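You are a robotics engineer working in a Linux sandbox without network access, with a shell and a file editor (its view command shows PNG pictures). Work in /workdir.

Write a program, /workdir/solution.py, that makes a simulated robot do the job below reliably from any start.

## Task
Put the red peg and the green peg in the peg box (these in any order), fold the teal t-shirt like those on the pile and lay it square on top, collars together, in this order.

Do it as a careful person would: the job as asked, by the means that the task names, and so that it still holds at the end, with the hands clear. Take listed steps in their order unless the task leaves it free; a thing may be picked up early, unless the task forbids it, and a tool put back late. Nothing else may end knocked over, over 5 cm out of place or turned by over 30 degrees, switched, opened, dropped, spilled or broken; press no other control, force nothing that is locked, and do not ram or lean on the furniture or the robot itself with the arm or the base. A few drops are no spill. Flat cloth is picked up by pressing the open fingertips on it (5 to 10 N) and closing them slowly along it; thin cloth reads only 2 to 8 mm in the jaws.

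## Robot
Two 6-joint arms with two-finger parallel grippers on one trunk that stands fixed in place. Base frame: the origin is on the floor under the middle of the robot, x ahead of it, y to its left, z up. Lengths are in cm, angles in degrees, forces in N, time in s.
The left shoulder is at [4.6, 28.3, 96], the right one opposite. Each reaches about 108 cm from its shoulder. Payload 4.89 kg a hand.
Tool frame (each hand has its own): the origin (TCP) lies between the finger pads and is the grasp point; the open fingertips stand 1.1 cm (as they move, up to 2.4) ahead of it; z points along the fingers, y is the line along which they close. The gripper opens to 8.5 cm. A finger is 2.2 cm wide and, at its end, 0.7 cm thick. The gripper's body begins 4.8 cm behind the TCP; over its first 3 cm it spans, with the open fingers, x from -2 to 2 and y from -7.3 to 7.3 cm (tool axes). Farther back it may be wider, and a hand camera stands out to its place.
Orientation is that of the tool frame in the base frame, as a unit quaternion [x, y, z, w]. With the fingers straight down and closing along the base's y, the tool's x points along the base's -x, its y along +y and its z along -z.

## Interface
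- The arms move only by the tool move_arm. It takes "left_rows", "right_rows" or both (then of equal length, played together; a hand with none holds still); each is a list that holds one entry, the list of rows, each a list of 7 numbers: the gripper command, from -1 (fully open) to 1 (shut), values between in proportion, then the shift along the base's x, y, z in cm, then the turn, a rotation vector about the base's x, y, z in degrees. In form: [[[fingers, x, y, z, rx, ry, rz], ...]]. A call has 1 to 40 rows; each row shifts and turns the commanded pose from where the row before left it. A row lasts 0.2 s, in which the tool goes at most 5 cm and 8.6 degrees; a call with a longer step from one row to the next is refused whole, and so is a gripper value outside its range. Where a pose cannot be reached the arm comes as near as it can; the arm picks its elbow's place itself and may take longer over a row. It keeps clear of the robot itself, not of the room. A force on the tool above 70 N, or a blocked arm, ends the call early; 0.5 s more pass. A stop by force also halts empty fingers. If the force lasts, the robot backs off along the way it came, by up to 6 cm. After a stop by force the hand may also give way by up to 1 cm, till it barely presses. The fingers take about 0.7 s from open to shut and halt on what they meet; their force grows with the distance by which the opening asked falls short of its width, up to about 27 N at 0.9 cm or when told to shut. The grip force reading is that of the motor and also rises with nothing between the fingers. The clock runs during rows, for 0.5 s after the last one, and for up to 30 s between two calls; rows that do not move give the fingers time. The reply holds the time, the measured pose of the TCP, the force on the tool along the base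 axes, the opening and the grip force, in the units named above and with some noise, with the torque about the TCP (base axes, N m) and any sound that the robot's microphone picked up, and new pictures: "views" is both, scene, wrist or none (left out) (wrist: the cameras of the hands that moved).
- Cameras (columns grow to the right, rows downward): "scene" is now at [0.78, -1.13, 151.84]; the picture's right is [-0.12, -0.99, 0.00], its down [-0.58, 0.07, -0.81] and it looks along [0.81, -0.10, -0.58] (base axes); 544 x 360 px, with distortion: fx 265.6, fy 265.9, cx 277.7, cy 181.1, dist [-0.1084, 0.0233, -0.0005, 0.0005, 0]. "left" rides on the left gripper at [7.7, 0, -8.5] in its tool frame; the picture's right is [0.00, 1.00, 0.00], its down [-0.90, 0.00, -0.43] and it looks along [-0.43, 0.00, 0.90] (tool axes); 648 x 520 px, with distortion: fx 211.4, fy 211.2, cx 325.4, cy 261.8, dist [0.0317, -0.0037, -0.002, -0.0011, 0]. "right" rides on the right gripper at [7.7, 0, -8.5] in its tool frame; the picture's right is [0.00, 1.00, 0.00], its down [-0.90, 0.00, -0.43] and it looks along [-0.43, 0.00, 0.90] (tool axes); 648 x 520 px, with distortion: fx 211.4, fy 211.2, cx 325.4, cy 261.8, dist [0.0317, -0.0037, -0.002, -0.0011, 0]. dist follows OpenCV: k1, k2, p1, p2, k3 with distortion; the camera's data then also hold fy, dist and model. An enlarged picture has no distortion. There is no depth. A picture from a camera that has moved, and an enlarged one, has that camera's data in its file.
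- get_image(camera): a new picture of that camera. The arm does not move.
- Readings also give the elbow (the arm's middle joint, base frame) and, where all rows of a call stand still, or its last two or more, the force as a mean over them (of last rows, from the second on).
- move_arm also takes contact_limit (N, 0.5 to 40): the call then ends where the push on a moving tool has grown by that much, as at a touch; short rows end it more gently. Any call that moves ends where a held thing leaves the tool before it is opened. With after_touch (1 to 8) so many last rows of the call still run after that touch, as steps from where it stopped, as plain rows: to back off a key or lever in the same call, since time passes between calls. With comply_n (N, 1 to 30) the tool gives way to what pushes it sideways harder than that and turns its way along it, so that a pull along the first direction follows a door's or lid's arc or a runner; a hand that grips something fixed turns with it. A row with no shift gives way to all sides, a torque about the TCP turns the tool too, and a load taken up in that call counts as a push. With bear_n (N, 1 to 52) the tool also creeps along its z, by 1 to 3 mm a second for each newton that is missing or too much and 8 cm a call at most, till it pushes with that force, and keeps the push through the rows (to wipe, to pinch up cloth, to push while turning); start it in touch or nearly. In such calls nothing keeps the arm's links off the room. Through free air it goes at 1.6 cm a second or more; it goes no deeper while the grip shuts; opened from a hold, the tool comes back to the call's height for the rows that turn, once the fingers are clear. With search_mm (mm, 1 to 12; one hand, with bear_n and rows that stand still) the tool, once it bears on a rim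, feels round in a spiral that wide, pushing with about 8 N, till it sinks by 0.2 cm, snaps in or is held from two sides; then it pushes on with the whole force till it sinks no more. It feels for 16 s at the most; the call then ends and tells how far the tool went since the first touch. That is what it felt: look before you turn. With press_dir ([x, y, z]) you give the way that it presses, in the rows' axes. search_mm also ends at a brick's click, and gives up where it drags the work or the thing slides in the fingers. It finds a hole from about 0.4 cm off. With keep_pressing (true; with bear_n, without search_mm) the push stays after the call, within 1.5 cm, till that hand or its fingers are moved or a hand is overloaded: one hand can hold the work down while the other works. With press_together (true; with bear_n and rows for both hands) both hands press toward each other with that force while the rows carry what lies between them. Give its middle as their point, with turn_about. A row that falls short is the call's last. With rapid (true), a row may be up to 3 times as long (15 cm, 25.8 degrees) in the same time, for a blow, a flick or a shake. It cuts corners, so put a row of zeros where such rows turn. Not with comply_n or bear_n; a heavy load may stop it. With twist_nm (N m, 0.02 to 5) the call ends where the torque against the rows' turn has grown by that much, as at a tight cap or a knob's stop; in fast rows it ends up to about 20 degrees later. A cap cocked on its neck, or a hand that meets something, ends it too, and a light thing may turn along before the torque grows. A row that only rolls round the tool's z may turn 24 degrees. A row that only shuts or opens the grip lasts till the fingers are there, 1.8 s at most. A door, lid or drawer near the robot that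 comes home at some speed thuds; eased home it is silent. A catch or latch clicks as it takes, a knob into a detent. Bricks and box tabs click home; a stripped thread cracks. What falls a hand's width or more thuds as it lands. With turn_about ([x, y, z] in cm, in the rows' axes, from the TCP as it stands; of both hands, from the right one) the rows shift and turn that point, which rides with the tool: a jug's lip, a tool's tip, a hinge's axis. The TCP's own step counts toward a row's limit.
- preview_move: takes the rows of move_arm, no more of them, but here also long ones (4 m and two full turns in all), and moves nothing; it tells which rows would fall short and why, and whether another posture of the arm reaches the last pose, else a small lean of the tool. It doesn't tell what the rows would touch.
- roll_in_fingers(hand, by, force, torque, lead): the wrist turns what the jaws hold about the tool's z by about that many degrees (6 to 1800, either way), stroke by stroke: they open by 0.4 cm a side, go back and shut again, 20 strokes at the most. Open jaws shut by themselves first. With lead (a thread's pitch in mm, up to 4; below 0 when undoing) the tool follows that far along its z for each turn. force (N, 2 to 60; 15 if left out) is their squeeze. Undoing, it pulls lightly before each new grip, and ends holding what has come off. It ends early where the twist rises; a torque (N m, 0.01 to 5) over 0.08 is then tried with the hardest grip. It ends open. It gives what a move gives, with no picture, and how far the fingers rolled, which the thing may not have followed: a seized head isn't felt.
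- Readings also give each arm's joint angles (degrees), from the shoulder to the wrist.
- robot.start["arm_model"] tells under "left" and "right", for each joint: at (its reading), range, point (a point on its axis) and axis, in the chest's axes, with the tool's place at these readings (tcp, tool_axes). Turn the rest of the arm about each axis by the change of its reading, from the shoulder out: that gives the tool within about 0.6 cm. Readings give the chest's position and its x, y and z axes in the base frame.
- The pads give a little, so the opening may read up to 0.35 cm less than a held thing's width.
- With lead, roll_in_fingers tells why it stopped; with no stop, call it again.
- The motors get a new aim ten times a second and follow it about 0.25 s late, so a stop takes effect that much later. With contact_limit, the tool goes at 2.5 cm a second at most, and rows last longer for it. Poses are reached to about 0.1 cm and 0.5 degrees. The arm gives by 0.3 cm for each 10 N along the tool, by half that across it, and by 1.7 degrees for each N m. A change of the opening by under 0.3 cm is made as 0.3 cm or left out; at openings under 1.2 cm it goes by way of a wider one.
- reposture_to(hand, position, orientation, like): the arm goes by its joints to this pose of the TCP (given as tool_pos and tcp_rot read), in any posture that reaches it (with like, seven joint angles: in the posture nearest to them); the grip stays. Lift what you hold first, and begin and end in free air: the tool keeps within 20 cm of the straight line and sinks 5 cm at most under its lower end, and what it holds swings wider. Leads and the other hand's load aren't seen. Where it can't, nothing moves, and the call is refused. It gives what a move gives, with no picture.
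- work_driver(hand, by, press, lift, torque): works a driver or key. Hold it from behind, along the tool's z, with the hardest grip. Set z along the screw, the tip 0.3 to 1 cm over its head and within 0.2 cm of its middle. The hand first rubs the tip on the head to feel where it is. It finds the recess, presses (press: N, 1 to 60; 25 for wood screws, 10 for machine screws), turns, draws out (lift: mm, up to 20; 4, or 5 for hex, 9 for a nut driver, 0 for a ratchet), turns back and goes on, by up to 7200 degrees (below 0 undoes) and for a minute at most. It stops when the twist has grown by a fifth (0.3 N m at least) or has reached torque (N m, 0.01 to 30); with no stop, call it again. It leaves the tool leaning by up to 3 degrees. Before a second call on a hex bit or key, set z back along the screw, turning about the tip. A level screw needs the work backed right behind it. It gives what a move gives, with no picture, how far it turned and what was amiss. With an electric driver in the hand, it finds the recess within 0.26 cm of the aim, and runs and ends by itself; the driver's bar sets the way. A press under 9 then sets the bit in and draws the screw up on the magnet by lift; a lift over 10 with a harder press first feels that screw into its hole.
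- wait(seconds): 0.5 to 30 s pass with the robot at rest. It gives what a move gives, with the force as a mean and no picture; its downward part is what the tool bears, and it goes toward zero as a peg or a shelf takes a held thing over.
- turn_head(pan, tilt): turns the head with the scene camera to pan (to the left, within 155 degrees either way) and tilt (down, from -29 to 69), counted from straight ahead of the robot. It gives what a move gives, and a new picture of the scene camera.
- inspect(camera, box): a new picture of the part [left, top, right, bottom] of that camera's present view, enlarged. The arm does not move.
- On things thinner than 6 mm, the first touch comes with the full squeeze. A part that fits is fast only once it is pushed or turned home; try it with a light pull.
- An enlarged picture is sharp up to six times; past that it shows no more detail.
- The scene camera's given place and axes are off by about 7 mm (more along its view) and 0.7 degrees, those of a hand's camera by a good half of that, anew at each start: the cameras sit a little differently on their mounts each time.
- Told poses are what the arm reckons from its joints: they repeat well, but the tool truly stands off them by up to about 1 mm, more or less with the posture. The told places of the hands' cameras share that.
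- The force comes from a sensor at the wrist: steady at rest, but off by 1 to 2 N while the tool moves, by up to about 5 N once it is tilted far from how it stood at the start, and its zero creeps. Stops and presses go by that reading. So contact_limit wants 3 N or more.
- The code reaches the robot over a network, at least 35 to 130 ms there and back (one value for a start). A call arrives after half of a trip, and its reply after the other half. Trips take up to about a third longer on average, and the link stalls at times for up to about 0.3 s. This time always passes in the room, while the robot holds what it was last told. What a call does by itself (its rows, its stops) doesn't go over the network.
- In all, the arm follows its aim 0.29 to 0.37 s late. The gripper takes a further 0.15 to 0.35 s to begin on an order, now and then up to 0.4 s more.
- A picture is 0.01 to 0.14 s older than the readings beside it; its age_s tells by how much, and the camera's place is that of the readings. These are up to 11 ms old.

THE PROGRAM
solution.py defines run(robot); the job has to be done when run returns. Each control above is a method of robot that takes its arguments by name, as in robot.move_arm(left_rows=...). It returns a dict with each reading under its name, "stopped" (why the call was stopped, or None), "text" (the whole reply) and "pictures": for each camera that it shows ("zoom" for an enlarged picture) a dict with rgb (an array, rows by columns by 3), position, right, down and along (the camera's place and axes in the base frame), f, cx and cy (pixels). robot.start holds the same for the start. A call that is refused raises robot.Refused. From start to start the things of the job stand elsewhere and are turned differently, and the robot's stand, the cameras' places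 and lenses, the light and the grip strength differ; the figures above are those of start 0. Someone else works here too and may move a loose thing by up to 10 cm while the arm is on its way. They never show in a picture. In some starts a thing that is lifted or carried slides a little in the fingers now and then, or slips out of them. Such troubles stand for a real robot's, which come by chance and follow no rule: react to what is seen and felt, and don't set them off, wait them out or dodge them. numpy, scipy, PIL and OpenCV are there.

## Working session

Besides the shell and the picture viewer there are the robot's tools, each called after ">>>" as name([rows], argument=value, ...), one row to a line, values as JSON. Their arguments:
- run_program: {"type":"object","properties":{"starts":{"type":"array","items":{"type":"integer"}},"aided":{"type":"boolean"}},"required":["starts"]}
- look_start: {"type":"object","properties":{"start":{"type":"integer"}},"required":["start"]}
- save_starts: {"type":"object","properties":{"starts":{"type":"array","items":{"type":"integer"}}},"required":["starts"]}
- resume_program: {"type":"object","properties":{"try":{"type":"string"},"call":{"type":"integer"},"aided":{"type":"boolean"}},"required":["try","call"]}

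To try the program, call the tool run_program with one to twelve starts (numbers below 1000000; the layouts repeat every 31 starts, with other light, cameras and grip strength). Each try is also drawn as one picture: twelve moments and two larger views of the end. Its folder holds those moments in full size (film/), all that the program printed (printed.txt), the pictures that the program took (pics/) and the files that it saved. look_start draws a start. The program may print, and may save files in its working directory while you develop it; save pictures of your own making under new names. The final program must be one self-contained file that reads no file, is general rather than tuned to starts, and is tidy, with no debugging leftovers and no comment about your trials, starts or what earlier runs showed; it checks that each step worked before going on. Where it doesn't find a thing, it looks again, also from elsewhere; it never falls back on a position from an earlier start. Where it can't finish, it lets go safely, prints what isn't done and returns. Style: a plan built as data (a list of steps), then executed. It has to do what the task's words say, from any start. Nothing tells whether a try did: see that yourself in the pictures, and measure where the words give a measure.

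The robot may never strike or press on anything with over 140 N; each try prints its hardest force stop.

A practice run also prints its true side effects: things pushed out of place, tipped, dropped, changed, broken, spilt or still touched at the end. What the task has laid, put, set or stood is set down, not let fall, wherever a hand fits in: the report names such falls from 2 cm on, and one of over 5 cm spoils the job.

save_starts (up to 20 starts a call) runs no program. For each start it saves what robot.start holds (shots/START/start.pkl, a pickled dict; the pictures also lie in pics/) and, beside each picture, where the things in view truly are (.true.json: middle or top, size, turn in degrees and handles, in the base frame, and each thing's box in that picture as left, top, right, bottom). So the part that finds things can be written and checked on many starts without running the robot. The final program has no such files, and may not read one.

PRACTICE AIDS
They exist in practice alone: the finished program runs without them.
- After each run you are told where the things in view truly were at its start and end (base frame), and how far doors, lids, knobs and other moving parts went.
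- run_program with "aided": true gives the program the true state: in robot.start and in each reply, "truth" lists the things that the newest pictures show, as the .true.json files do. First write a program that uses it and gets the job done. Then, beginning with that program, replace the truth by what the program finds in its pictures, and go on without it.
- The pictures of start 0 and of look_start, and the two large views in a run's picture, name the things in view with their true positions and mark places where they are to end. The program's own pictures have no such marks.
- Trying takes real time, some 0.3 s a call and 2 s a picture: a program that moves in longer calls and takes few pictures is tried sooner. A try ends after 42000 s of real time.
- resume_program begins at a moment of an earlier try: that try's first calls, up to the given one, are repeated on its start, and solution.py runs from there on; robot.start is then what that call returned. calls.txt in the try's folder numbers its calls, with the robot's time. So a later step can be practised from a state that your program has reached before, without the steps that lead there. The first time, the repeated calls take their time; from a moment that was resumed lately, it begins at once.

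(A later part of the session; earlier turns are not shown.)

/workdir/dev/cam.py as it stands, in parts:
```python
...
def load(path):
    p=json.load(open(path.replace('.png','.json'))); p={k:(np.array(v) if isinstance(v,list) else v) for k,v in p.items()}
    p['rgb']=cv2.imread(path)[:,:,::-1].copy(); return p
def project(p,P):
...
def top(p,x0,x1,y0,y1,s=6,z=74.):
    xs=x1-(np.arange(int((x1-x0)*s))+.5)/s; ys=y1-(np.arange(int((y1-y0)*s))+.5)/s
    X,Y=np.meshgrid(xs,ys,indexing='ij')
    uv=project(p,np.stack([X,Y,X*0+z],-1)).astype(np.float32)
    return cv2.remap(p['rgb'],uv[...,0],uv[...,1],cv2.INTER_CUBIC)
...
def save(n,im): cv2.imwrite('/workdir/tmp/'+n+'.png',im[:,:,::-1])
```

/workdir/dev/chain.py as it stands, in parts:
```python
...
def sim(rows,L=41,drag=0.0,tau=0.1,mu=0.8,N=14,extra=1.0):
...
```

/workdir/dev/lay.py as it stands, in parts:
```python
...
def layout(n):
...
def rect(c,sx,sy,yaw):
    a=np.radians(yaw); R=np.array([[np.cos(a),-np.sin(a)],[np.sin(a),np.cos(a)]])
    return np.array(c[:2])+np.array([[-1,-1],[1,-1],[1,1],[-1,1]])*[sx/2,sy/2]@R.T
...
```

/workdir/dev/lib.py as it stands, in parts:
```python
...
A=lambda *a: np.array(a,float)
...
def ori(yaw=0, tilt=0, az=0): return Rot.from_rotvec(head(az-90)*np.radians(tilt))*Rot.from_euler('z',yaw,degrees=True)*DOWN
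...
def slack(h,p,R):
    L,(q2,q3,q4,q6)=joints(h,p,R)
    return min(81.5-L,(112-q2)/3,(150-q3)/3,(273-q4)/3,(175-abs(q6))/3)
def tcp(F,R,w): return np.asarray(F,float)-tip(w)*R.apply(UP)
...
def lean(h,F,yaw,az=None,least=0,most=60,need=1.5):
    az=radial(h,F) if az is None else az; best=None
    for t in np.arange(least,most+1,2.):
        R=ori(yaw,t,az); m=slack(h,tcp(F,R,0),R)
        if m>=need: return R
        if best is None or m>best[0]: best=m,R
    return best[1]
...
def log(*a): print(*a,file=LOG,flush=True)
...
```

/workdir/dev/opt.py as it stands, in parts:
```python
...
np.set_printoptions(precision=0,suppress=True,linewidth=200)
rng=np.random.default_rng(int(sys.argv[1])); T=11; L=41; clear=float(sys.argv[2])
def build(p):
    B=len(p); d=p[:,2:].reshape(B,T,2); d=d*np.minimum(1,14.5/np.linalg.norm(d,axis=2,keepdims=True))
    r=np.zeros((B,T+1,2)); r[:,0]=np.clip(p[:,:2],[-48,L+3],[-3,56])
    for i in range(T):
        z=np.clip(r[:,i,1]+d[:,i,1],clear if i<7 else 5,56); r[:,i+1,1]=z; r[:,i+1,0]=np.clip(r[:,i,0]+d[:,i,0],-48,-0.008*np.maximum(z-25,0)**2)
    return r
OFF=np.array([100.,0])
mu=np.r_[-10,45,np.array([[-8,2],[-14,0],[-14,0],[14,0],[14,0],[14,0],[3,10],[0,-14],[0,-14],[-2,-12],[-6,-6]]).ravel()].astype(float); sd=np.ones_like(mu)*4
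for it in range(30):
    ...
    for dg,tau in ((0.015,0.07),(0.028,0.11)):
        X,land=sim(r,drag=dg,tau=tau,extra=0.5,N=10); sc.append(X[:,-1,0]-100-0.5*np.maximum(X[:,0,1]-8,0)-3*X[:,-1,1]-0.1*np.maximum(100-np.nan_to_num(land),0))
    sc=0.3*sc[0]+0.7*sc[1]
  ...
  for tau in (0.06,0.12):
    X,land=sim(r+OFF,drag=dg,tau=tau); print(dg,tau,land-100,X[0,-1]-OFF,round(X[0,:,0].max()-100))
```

View /workdir/tmp/a.png

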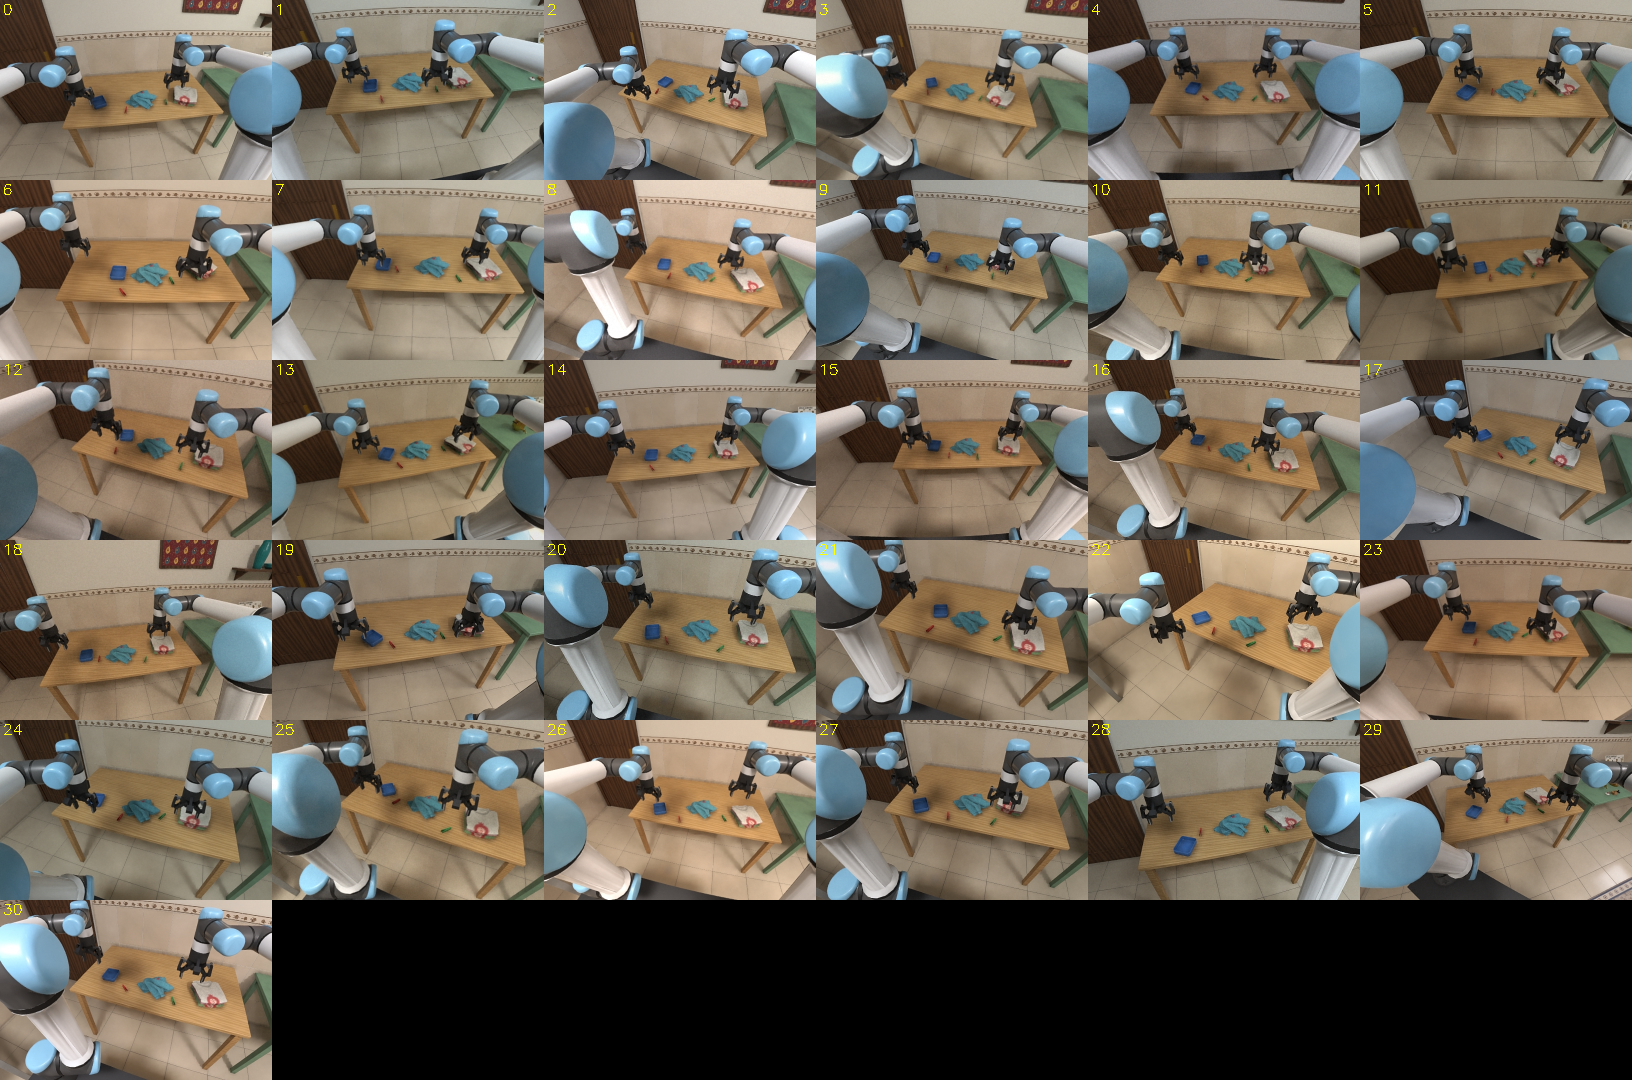

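```bash
cd /workdir/dev; cat > col.py <<'E'
from cam import *
from lay import layout
def lc(rgb): 
    x=np.log(rgb.astype(float)+4); return np.stack([x[...,0]-x[...,1],x[...,2]-x[...,1],x[...,1]],-1)
D={}
for n in range(31):
    th,o,eu,ev,a=layout(n)
    for c in ('scene','left','right'):
        p=load(f'/workdir/shots/{n}/pics/000_{c}.png'); L=lc(cv2.GaussianBlur(p['rgb'],(3,3),0)); H,W=L.shape[:2]
        def samp(P):
            uv=project(p,P).round().astype(int); k=(uv[:,0]>=0)&(uv[:,0]<W)&(uv[:,1]>=0)&(uv[:,1]<H); return L[uv[k,1],uv[k,0]]
        U,V=np.meshgrid(np.arange(4,40,1.),np.arange(-40,40,1.)); P=np.c_[o+U.reshape(-1,1)*eu+V.reshape(-1,1)*ev,U.ravel()*0+74]
        s=samp(P); s=s[s[:,0]>0.1]
        if len(s)<200: continue
        t=np.median(s,0); D.setdefault('table',[]).append(t); D.setdefault('tablesd',[]).append(1.48*np.median(abs(s-t),0))
        U,V=np.meshgrid(np.arange(-14,-6,1.),np.arange(-30,30,1.)); s=samp(np.c_[o+U.reshape(-1,1)*eu+V.reshape(-1,1)*ev,U.ravel()*0+74])
        if len(s)>50: D.setdefault('floor',[]).append(np.median(s,0)-t)
        for k in json.load(open(f'/workdir/shots/{n}/pics/000_{c}.true.json'))['things']:
            if 'box' not in k: continue
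            l,u,r,d=k['box']; s=L[max(u,0):d+1,max(l,0):r+1].reshape(-1,3)-t; nm=k['name']
            if nm=='folded t-shirt':
                if k['centre'][2]<78.5: continue
                s=s[(s[:,2]>0)&(s[:,1]>0.2)&(s[:,0]<0)]
            elif 'red' in nm: s=s[s[:,0]>0.35]
            elif 'green' in nm: s=s[(s[:,0]<-0.45)&(s[:,1]<0.5)]
            else: s=s[s[:,1]>0.55]; s=s[s[:,0]<-0.5]
            if len(s)>8: D.setdefault(nm+(' S' if c=='scene' else ' H'),[]).append(np.median(s,0))
for k,v in sorted(D.items()):
    v=np.array(v); print('%-18s'%k,len(v),*['[%.2f %.2f %.2f]'%tuple(np.percentile(v[:,i],[2,50,98])) for i in range(3)])
E
python3 col.py
```

```text
floor              93 [-0.16 -0.14 -0.12] [0.24 0.25 0.30] [-0.07 0.16 0.38]
folded t-shirt H   28 [-0.38 -0.20 -0.18] [0.32 0.33 0.39] [0.11 0.27 0.42]
folded t-shirt S   15 [-0.21 -0.20 -0.19] [0.32 0.34 0.35] [0.18 0.26 0.39]
green peg H        59 [-0.82 -0.72 -0.58] [-0.37 -0.16 -0.10] [-0.89 -0.21 0.00]
green peg S        26 [-0.71 -0.61 -0.49] [-0.27 -0.17 -0.09] [-0.72 -0.19 -0.01]
peg box H          36 [-0.72 -0.66 -0.60] [0.80 0.84 0.87] [-0.73 -0.58 -0.37]
peg box S          18 [-0.71 -0.67 -0.63] [0.81 0.84 0.86] [-0.77 -0.58 -0.41]
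red peg H          60 [0.46 0.74 0.86] [0.01 0.10 0.14] [-1.39 -1.06 -0.60]
red peg S          28 [0.38 0.49 0.67] [-0.02 0.07 0.12] [-1.21 -0.77 -0.53]
table              93 [0.19 0.26 0.31] [-0.48 -0.42 -0.35] [4.58 4.79 4.97]
tablesd            93 [0.01 0.02 0.03] [0.02 0.03 0.04] [0.11 0.19 0.31]
```

```bash
cd /workdir/dev; python3 - <<'E'
from cam import *
T=[]
for n in ('pile0','pile1','pile2','pile3'):
    p=pickle.load(open(f'../runs/010_start22/{n}.pkl','rb')); ps=sorted([t for t in p['truth'] if t['name']=='folded t-shirt'],key=lambda t:-t['centre'][2]); c=ps[0]['centre']
    print(n,p['position'],[(t['centre'],t['yaw'],t['size']) for t in ps])
    b=(c[0]-20,c[0]+20,c[1]-20,c[1]+20); im=top(p,*b,s=9,z=80.2)
    from lay import rect
    q=rect(c,*ps[0]['size'][:2],ps[0]['yaw']); cv2.polylines(im,[np.stack([(b[3]-q[:,1])*9,(b[1]-q[:,0])*9],-1).astype(np.int32)],True,(0,0,255),1); T.append(im)
r1=np.hstack(T); T=[]
for s,n in ((0,'red'),(5,'green'),(11,'teal'),(14,'scene')):
    T.append(cv2.resize(pickle.load(open(f'../runs/010_start{s}/{n}.pkl','rb'))['rgb'],(360,290),interpolation=cv2.INTER_AREA))
save('a',np.vstack([r1,np.hstack(T)]))
print([t for t in p['truth'] if t['name']!='folded t-shirt'])
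E
```

```text
pile0 [ 51.54 -66.93 109.34] [([59.9, -71.6, 79.2], -114.0, [21.5, 24.4, 2.1]), ([60.8, -72.3, 77.1], -113.0, [21.5, 24.4, 2.1]), ([60.6, -71.4, 75.0], -115.0, [21.5, 24.4, 2.1])]
pile1 [ 51.46 -66.95 109.4 ] [([55.5, -71.0, 79.2], -117.0, [21.5, 24.4, 2.1]), ([56.6, -71.6, 77.1], -116.0, [21.5, 24.4, 2.1]), ([56.6, -70.7, 75.0], -118.0, [21.5, 24.4, 2.1])]
pile2 [ 47.24 -66.09 109.32] [([62.0, -72.1, 79.2], -103.0, [21.5, 24.4, 2.1]), ([62.8, -72.5, 77.1], -102.0, [21.5, 24.4, 2.1]), ([62.5, -71.9, 75.0], -104.0, [21.5, 24.4, 2.1])]
pile3 [ 53.63 -67.54 109.33] [([62.6, -66.0, 79.2], -99.0, [21.5, 24.4, 2.1]), ([63.5, -66.6, 77.1], -98.0, [21.5, 24.4, 2.1]), ([63.1, -66.6, 75.0], -101.0, [21.5, 24.4, 2.1])]Traceback (most recent call last):
  File "<stdin>", line 9, in <module>
    return _nx.concatenate(arrs, 1, dtype=dtype, casting=casting)
           ~~~~~~~~~~~~~~~^^^^^^^^^^^^^^^^^^^^^^^^^^^^^^^^^^^^^^^
ValueError: all the input array dimensions except for the concatenation axis must match exactly, but along dimension 0, the array at index 0 has size 360 and the array at index 3 has size 359
```

View /workdir/tmp/a.png

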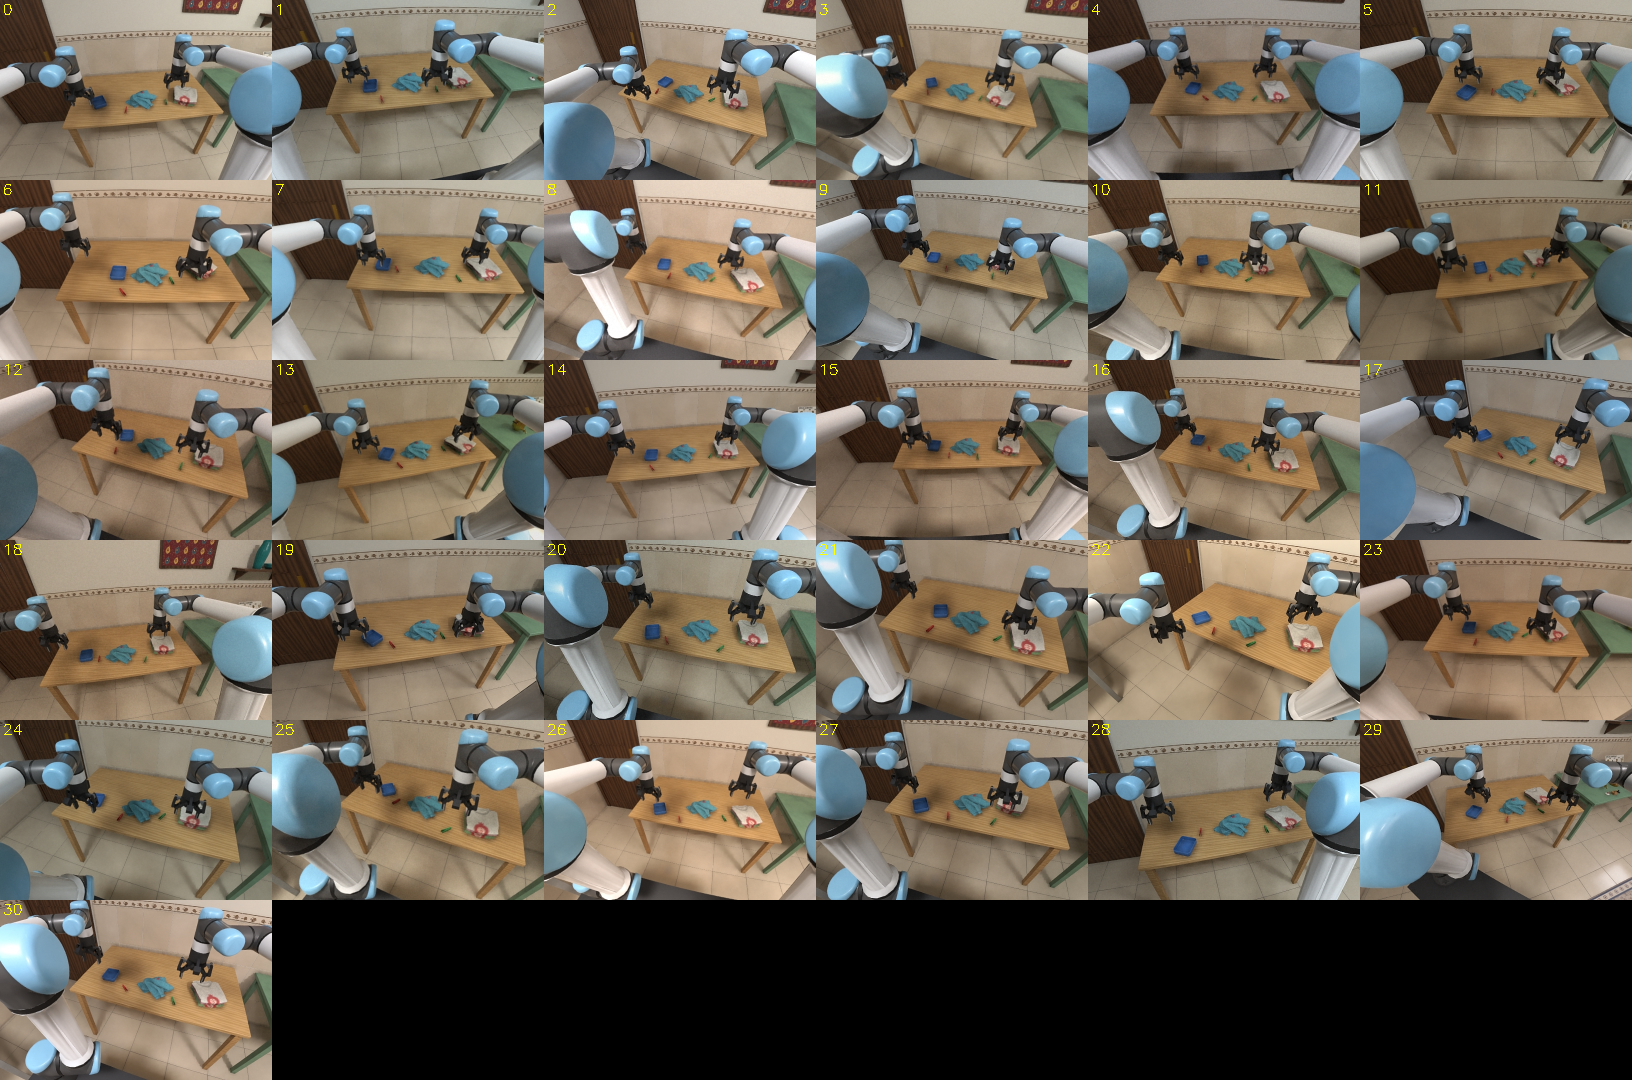

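```bash
cd /workdir/dev; sed -i 's/np.arange(int((x1-x0)\*s))/np.arange(round((x1-x0)*s))/; s/np.arange(int((y1-y0)\*s))/np.arange(round((y1-y0)*s))/' cam.py; rm ../tmp/a.png; python3 - <<'E'
from cam import *
T=[]
for n in ('pile0','pile1','pile2','pile3'):
    p=pickle.load(open(f'../runs/010_start22/{n}.pkl','rb')); ps=sorted([t for t in p['truth'] if t['name']=='folded t-shirt'],key=lambda t:-t['centre'][2]); c=ps[0]['centre']
    b=(c[0]-20,c[0]+20,c[1]-20,c[1]+20); im=top(p,*b,s=9,z=80.2)
    from lay import rect
    q=rect(c,*ps[0]['size'][:2],ps[0]['yaw']); cv2.polylines(im,[np.stack([(b[3]-q[:,1])*9,(b[1]-q[:,0])*9],-1).astype(np.int32)],True,(0,0,255),1); T.append(im)
r1=np.hstack(T); T=[]
for s,n in ((0,'red'),(5,'green'),(11,'teal'),(14,'scene')):
    T.append(cv2.resize(pickle.load(open(f'../runs/010_start{s}/{n}.pkl','rb'))['rgb'],(360,290),interpolation=cv2.INTER_AREA))
save('a',np.vstack([r1,np.hstack(T)]))
print([t for t in p['truth'] if t['name']!='folded t-shirt'])
E
```

```text
[{'name': 'red peg', 'centre': [85.1, -13.7, 74.8], 'size': [7.2, 1.6, 1.6], 'yaw': -21.0, 'tilt': 0, 'foot_top_z': [74.0, 75.6]}, {'name': 'eid pegs', 'top': [101.9, -7.0, 74.4], 'size': [10.4, 12.4], 'yaw': -168.0}, {'name': 'green peg', 'centre': [65.5, -35.1, 74.8], 'size': [7.2, 1.6, 1.6], 'yaw': -76.0, 'tilt': 0, 'foot_top_z': [74.0, 75.6]}, {'name': 'teal t-shirt', 'centre': [83.2, -39.1, 76.6], 'corners': [[74.2, -49.0, 77.0], [93.8, -44.7, 74.3], [92.8, -27.6, 74.8], [72.1, -32.7, 74.6]], 'top_z': 82.1, 'own_corners': [[77.7, -36.8, 74.6], [82.8, -35.3, 74.2], [81.5, -42.1, 74.1], [93.4, -28.7, 74.7]], 'lies_open': 0.2, 'neck': [88.7, -39.2, 74.2]}]
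```

View /workdir/tmp/a.png

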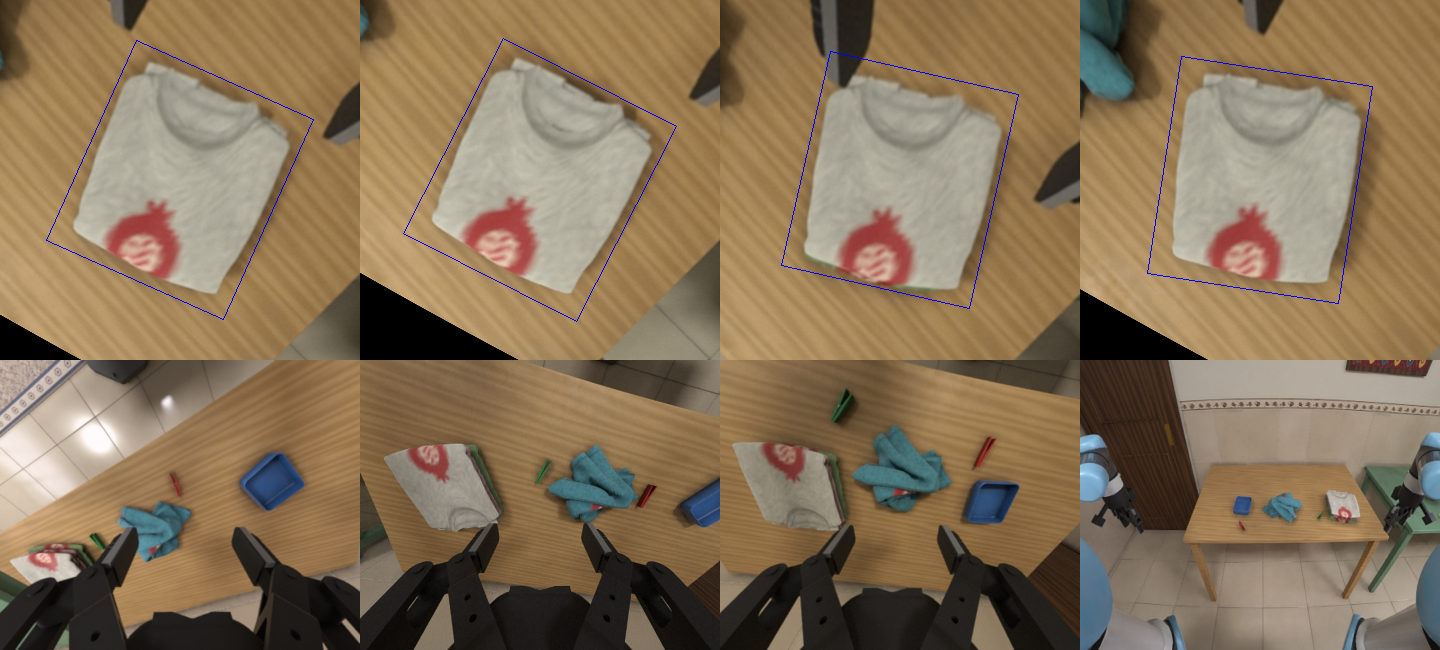

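```bash
cd /workdir/dev; sed -i 's/^    th,o,eu,ev,a=layout(n)$/    th,o,eu,ev,a=layout(n)/; s/else: s=s\[s\[:,1\]>0.55\]; s=s\[s\[:,0\]<-0.5\]/else: s=s[s[:,1]>0.3]; s=s[s[:,0]<-0.45]/' col.py; sed -i "s/if len(s)>8: D.setdefault(nm+(' S' if c=='scene' else ' H'),\[\]).append(np.median(s,0))/if len(s)>8: D.setdefault(nm+(' S' if c=='scene' else ' H'),[]).append(np.median(s,0)); D.setdefault(nm+' sd',[]).append(s.std(0))/" col.py; python3 col.py | grep -E "teal|box"; python3 - <<'E'
from lib import *
import json
# fling reach: max x for given lateral, tilt, height
print('fling max x (left hand) for y, tilt 25/40/55 at h=45 and h=5')
for y in (13.5,5,-2,-8,-12):
    o=[]
    for h in (48,34,5):
        for t in (25,40,55):
            R=ori(-90,t,0); o.append(max([x for x in np.arange(70,115,.5) if slack('left',tcp(A(x,y,74+h),R,0),R)>0.8] or [0]))
    print(y,o)
print('lay: max x for y, lean(out) 14/25/34/45, fwd tilt 0 / 15 ; h=7.5')
for y in (-5,-10,-15,-20,-25,-30):
    o=[]
    for t in (0,15):
        for l in (14,25,34,45):
            R=Rot.from_euler('x',-l,degrees=True)*ori(-90,t,0); o.append(max([x for x in np.arange(50,115,.5) if slack('left',tcp(A(x,y,81.5),R,0),R)>0.8] or [0]))
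    print(y,o)
print('hem: max x for y, fwd tilt 25/34/45')
for y in (16,10,5,0):
    print(y,[max([x for x in np.arange(50,115,.5) if slack('left',tcp(A(x,y,74.5),ori(0,t,0),0),ori(0,t,0))>0.8] or [0]) for t in (0,25,34,45)])
E
(python3 - <<'E'
import re
s=open('opt.py').read()
s=s.replace("T=11; L=41","T=11; L=44").replace("sim(r,drag=dg","sim(r,L=L,drag=dg").replace("sim(r+OFF,drag=dg","sim(r+OFF,L=L,drag=dg").replace("np.r_[-10,45,","np.r_[-10,48,").replace("-0.008*np.maximum(z-25,0)**2","-0.008*np.maximum(z-28,0)**2")
open('opt.py','w').write(s)
E
timeout 550 python3 opt.py 1 45.5 > o1.txt & timeout 550 python3 opt.py 2 45.5 > o2.txt; wait; cat o1.txt o2.txt)
```

```text
peg box H          36 [-0.72 -0.66 -0.60] [0.79 0.84 0.86] [-0.73 -0.58 -0.38]
peg box S          18 [-0.70 -0.66 -0.62] [0.81 0.84 0.86] [-0.77 -0.58 -0.41]
peg box sd         54 [0.06 0.08 0.10] [0.03 0.04 0.06] [0.09 0.17 0.30]
teal t-shirt H     62 [-0.72 -0.69 -0.66] [0.46 0.48 0.49] [-0.31 0.02 0.15]
teal t-shirt S     31 [-0.72 -0.70 -0.68] [0.47 0.48 0.49] [-0.24 -0.01 0.06]
teal t-shirt sd    93 [0.05 0.06 0.07] [0.02 0.02 0.03] [0.11 0.17 0.29]
fling max x (left hand) for y, tilt 25/40/55 at h=45 and h=5
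13.5 [np.float64(88.0), np.float64(96.5), np.float64(103.0), np.float64(96.5), np.float64(103.0), np.float64(108.0), np.float64(103.0), np.float64(107.5), np.float64(109.5)]
5 [np.float64(84.0), np.float64(92.5), np.float64(99.0), np.float64(92.5), np.float64(99.5), np.float64(104.5), np.float64(100.0), np.float64(104.5), np.float64(106.5)]
-2 [np.float64(79.5), np.float64(88.5), np.float64(95.0), np.float64(89.0), np.float64(96.0), np.float64(101.0), np.float64(96.5), np.float64(101.0), np.float64(103.0)]
-8 [np.float64(75.0), np.float64(84.0), np.float64(91.0), np.float64(85.0), np.float64(92.0), np.float64(97.0), np.float64(93.0), np.float64(97.0), np.float64(99.0)]
-12 [np.float64(71.0), np.float64(80.5), np.float64(88.0), np.float64(81.5), np.float64(89.0), np.float64(94.0), np.float64(90.0), np.float64(94.5), np.float64(96.5)]
lay: max x for y, lean(out) 14/25/34/45, fwd tilt 0 / 15 ; h=7.5
-5 [np.float64(87.0), np.float64(89.5), np.float64(91.5), np.float64(93.0), np.float64(94.0), np.float64(96.0), np.float64(97.5), np.float64(98.5)]
-10 [np.float64(84.5), np.float64(87.5), np.float64(89.0), np.float64(91.0), np.float64(91.0), np.float64(93.5), np.float64(95.0), np.float64(96.5)]
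-15 [np.float64(81.5), np.float64(84.5), np.float64(86.5), np.float64(88.5), np.float64(88.0), np.float64(90.5), np.float64(92.5), np.float64(94.0)]
-20 [np.float64(78.0), np.float64(81.5), np.float64(84.0), np.float64(86.0), np.float64(84.5), np.float64(87.5), np.float64(89.5), np.float64(91.0)]
-25 [np.float64(73.5), np.float64(78.0), np.float64(80.5), np.float64(83.0), np.float64(80.0), np.float64(83.5), np.float64(86.0), np.float64(88.0)]
-30 [np.float64(69.0), np.float64(73.5), np.float64(76.5), np.float64(79.5), np.float64(75.0), np.float64(79.5), np.float64(82.0), np.float64(84.0)]
hem: max x for y, fwd tilt 25/34/45
16 [np.float64(93.5), np.float64(104.0), np.float64(106.5), np.float64(109.0)]
10 [np.float64(91.5), np.float64(102.0), np.float64(104.5), np.float64(107.0)]
5 [np.float64(89.5), np.float64(100.0), np.float64(102.5), np.float64(105.0)]
0 [np.float64(87.0), np.float64(97.5), np.float64(100.0), np.float64(102.5)]
[[-11. -12. -27. -41. -28. -15.  -2.  -5.  -1.  -0.  -0.  -1.]
 [ 47.  46.  46.  46.  52.  46.  46.  52.  39.  24.  10.   5.]]
0.01 0.06 [29.] [27.  0.] 27
0.01 0.12 [23.] [22.  0.] 22
0.02 0.06 [24.] [23.  0.] 23
0.02 0.12 [18.] [17.  0.] 17
0.03 0.06 [19.] [19.  0.] 19
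0.03 0.12 [12.] [11.  0.] 11
[[ -3. -11. -26. -40. -28. -14.  -2.  -5.  -1.  -0.  -0.  -0.]
 [ 47.  46.  46.  46.  53.  48.  46.  52.  39.  24.  11.   5.]]
0.01 0.06 [28.] [26.  0.] 26
0.01 0.12 [23.] [21.  0.] 21
0.02 0.06 [24.] [23.  0.] 23
0.02 0.12 [17.] [17.  0.] 17
0.03 0.06 [19.] [19.  0.] 19
0.03 0.12 [12.] [12.  0.] 12
```

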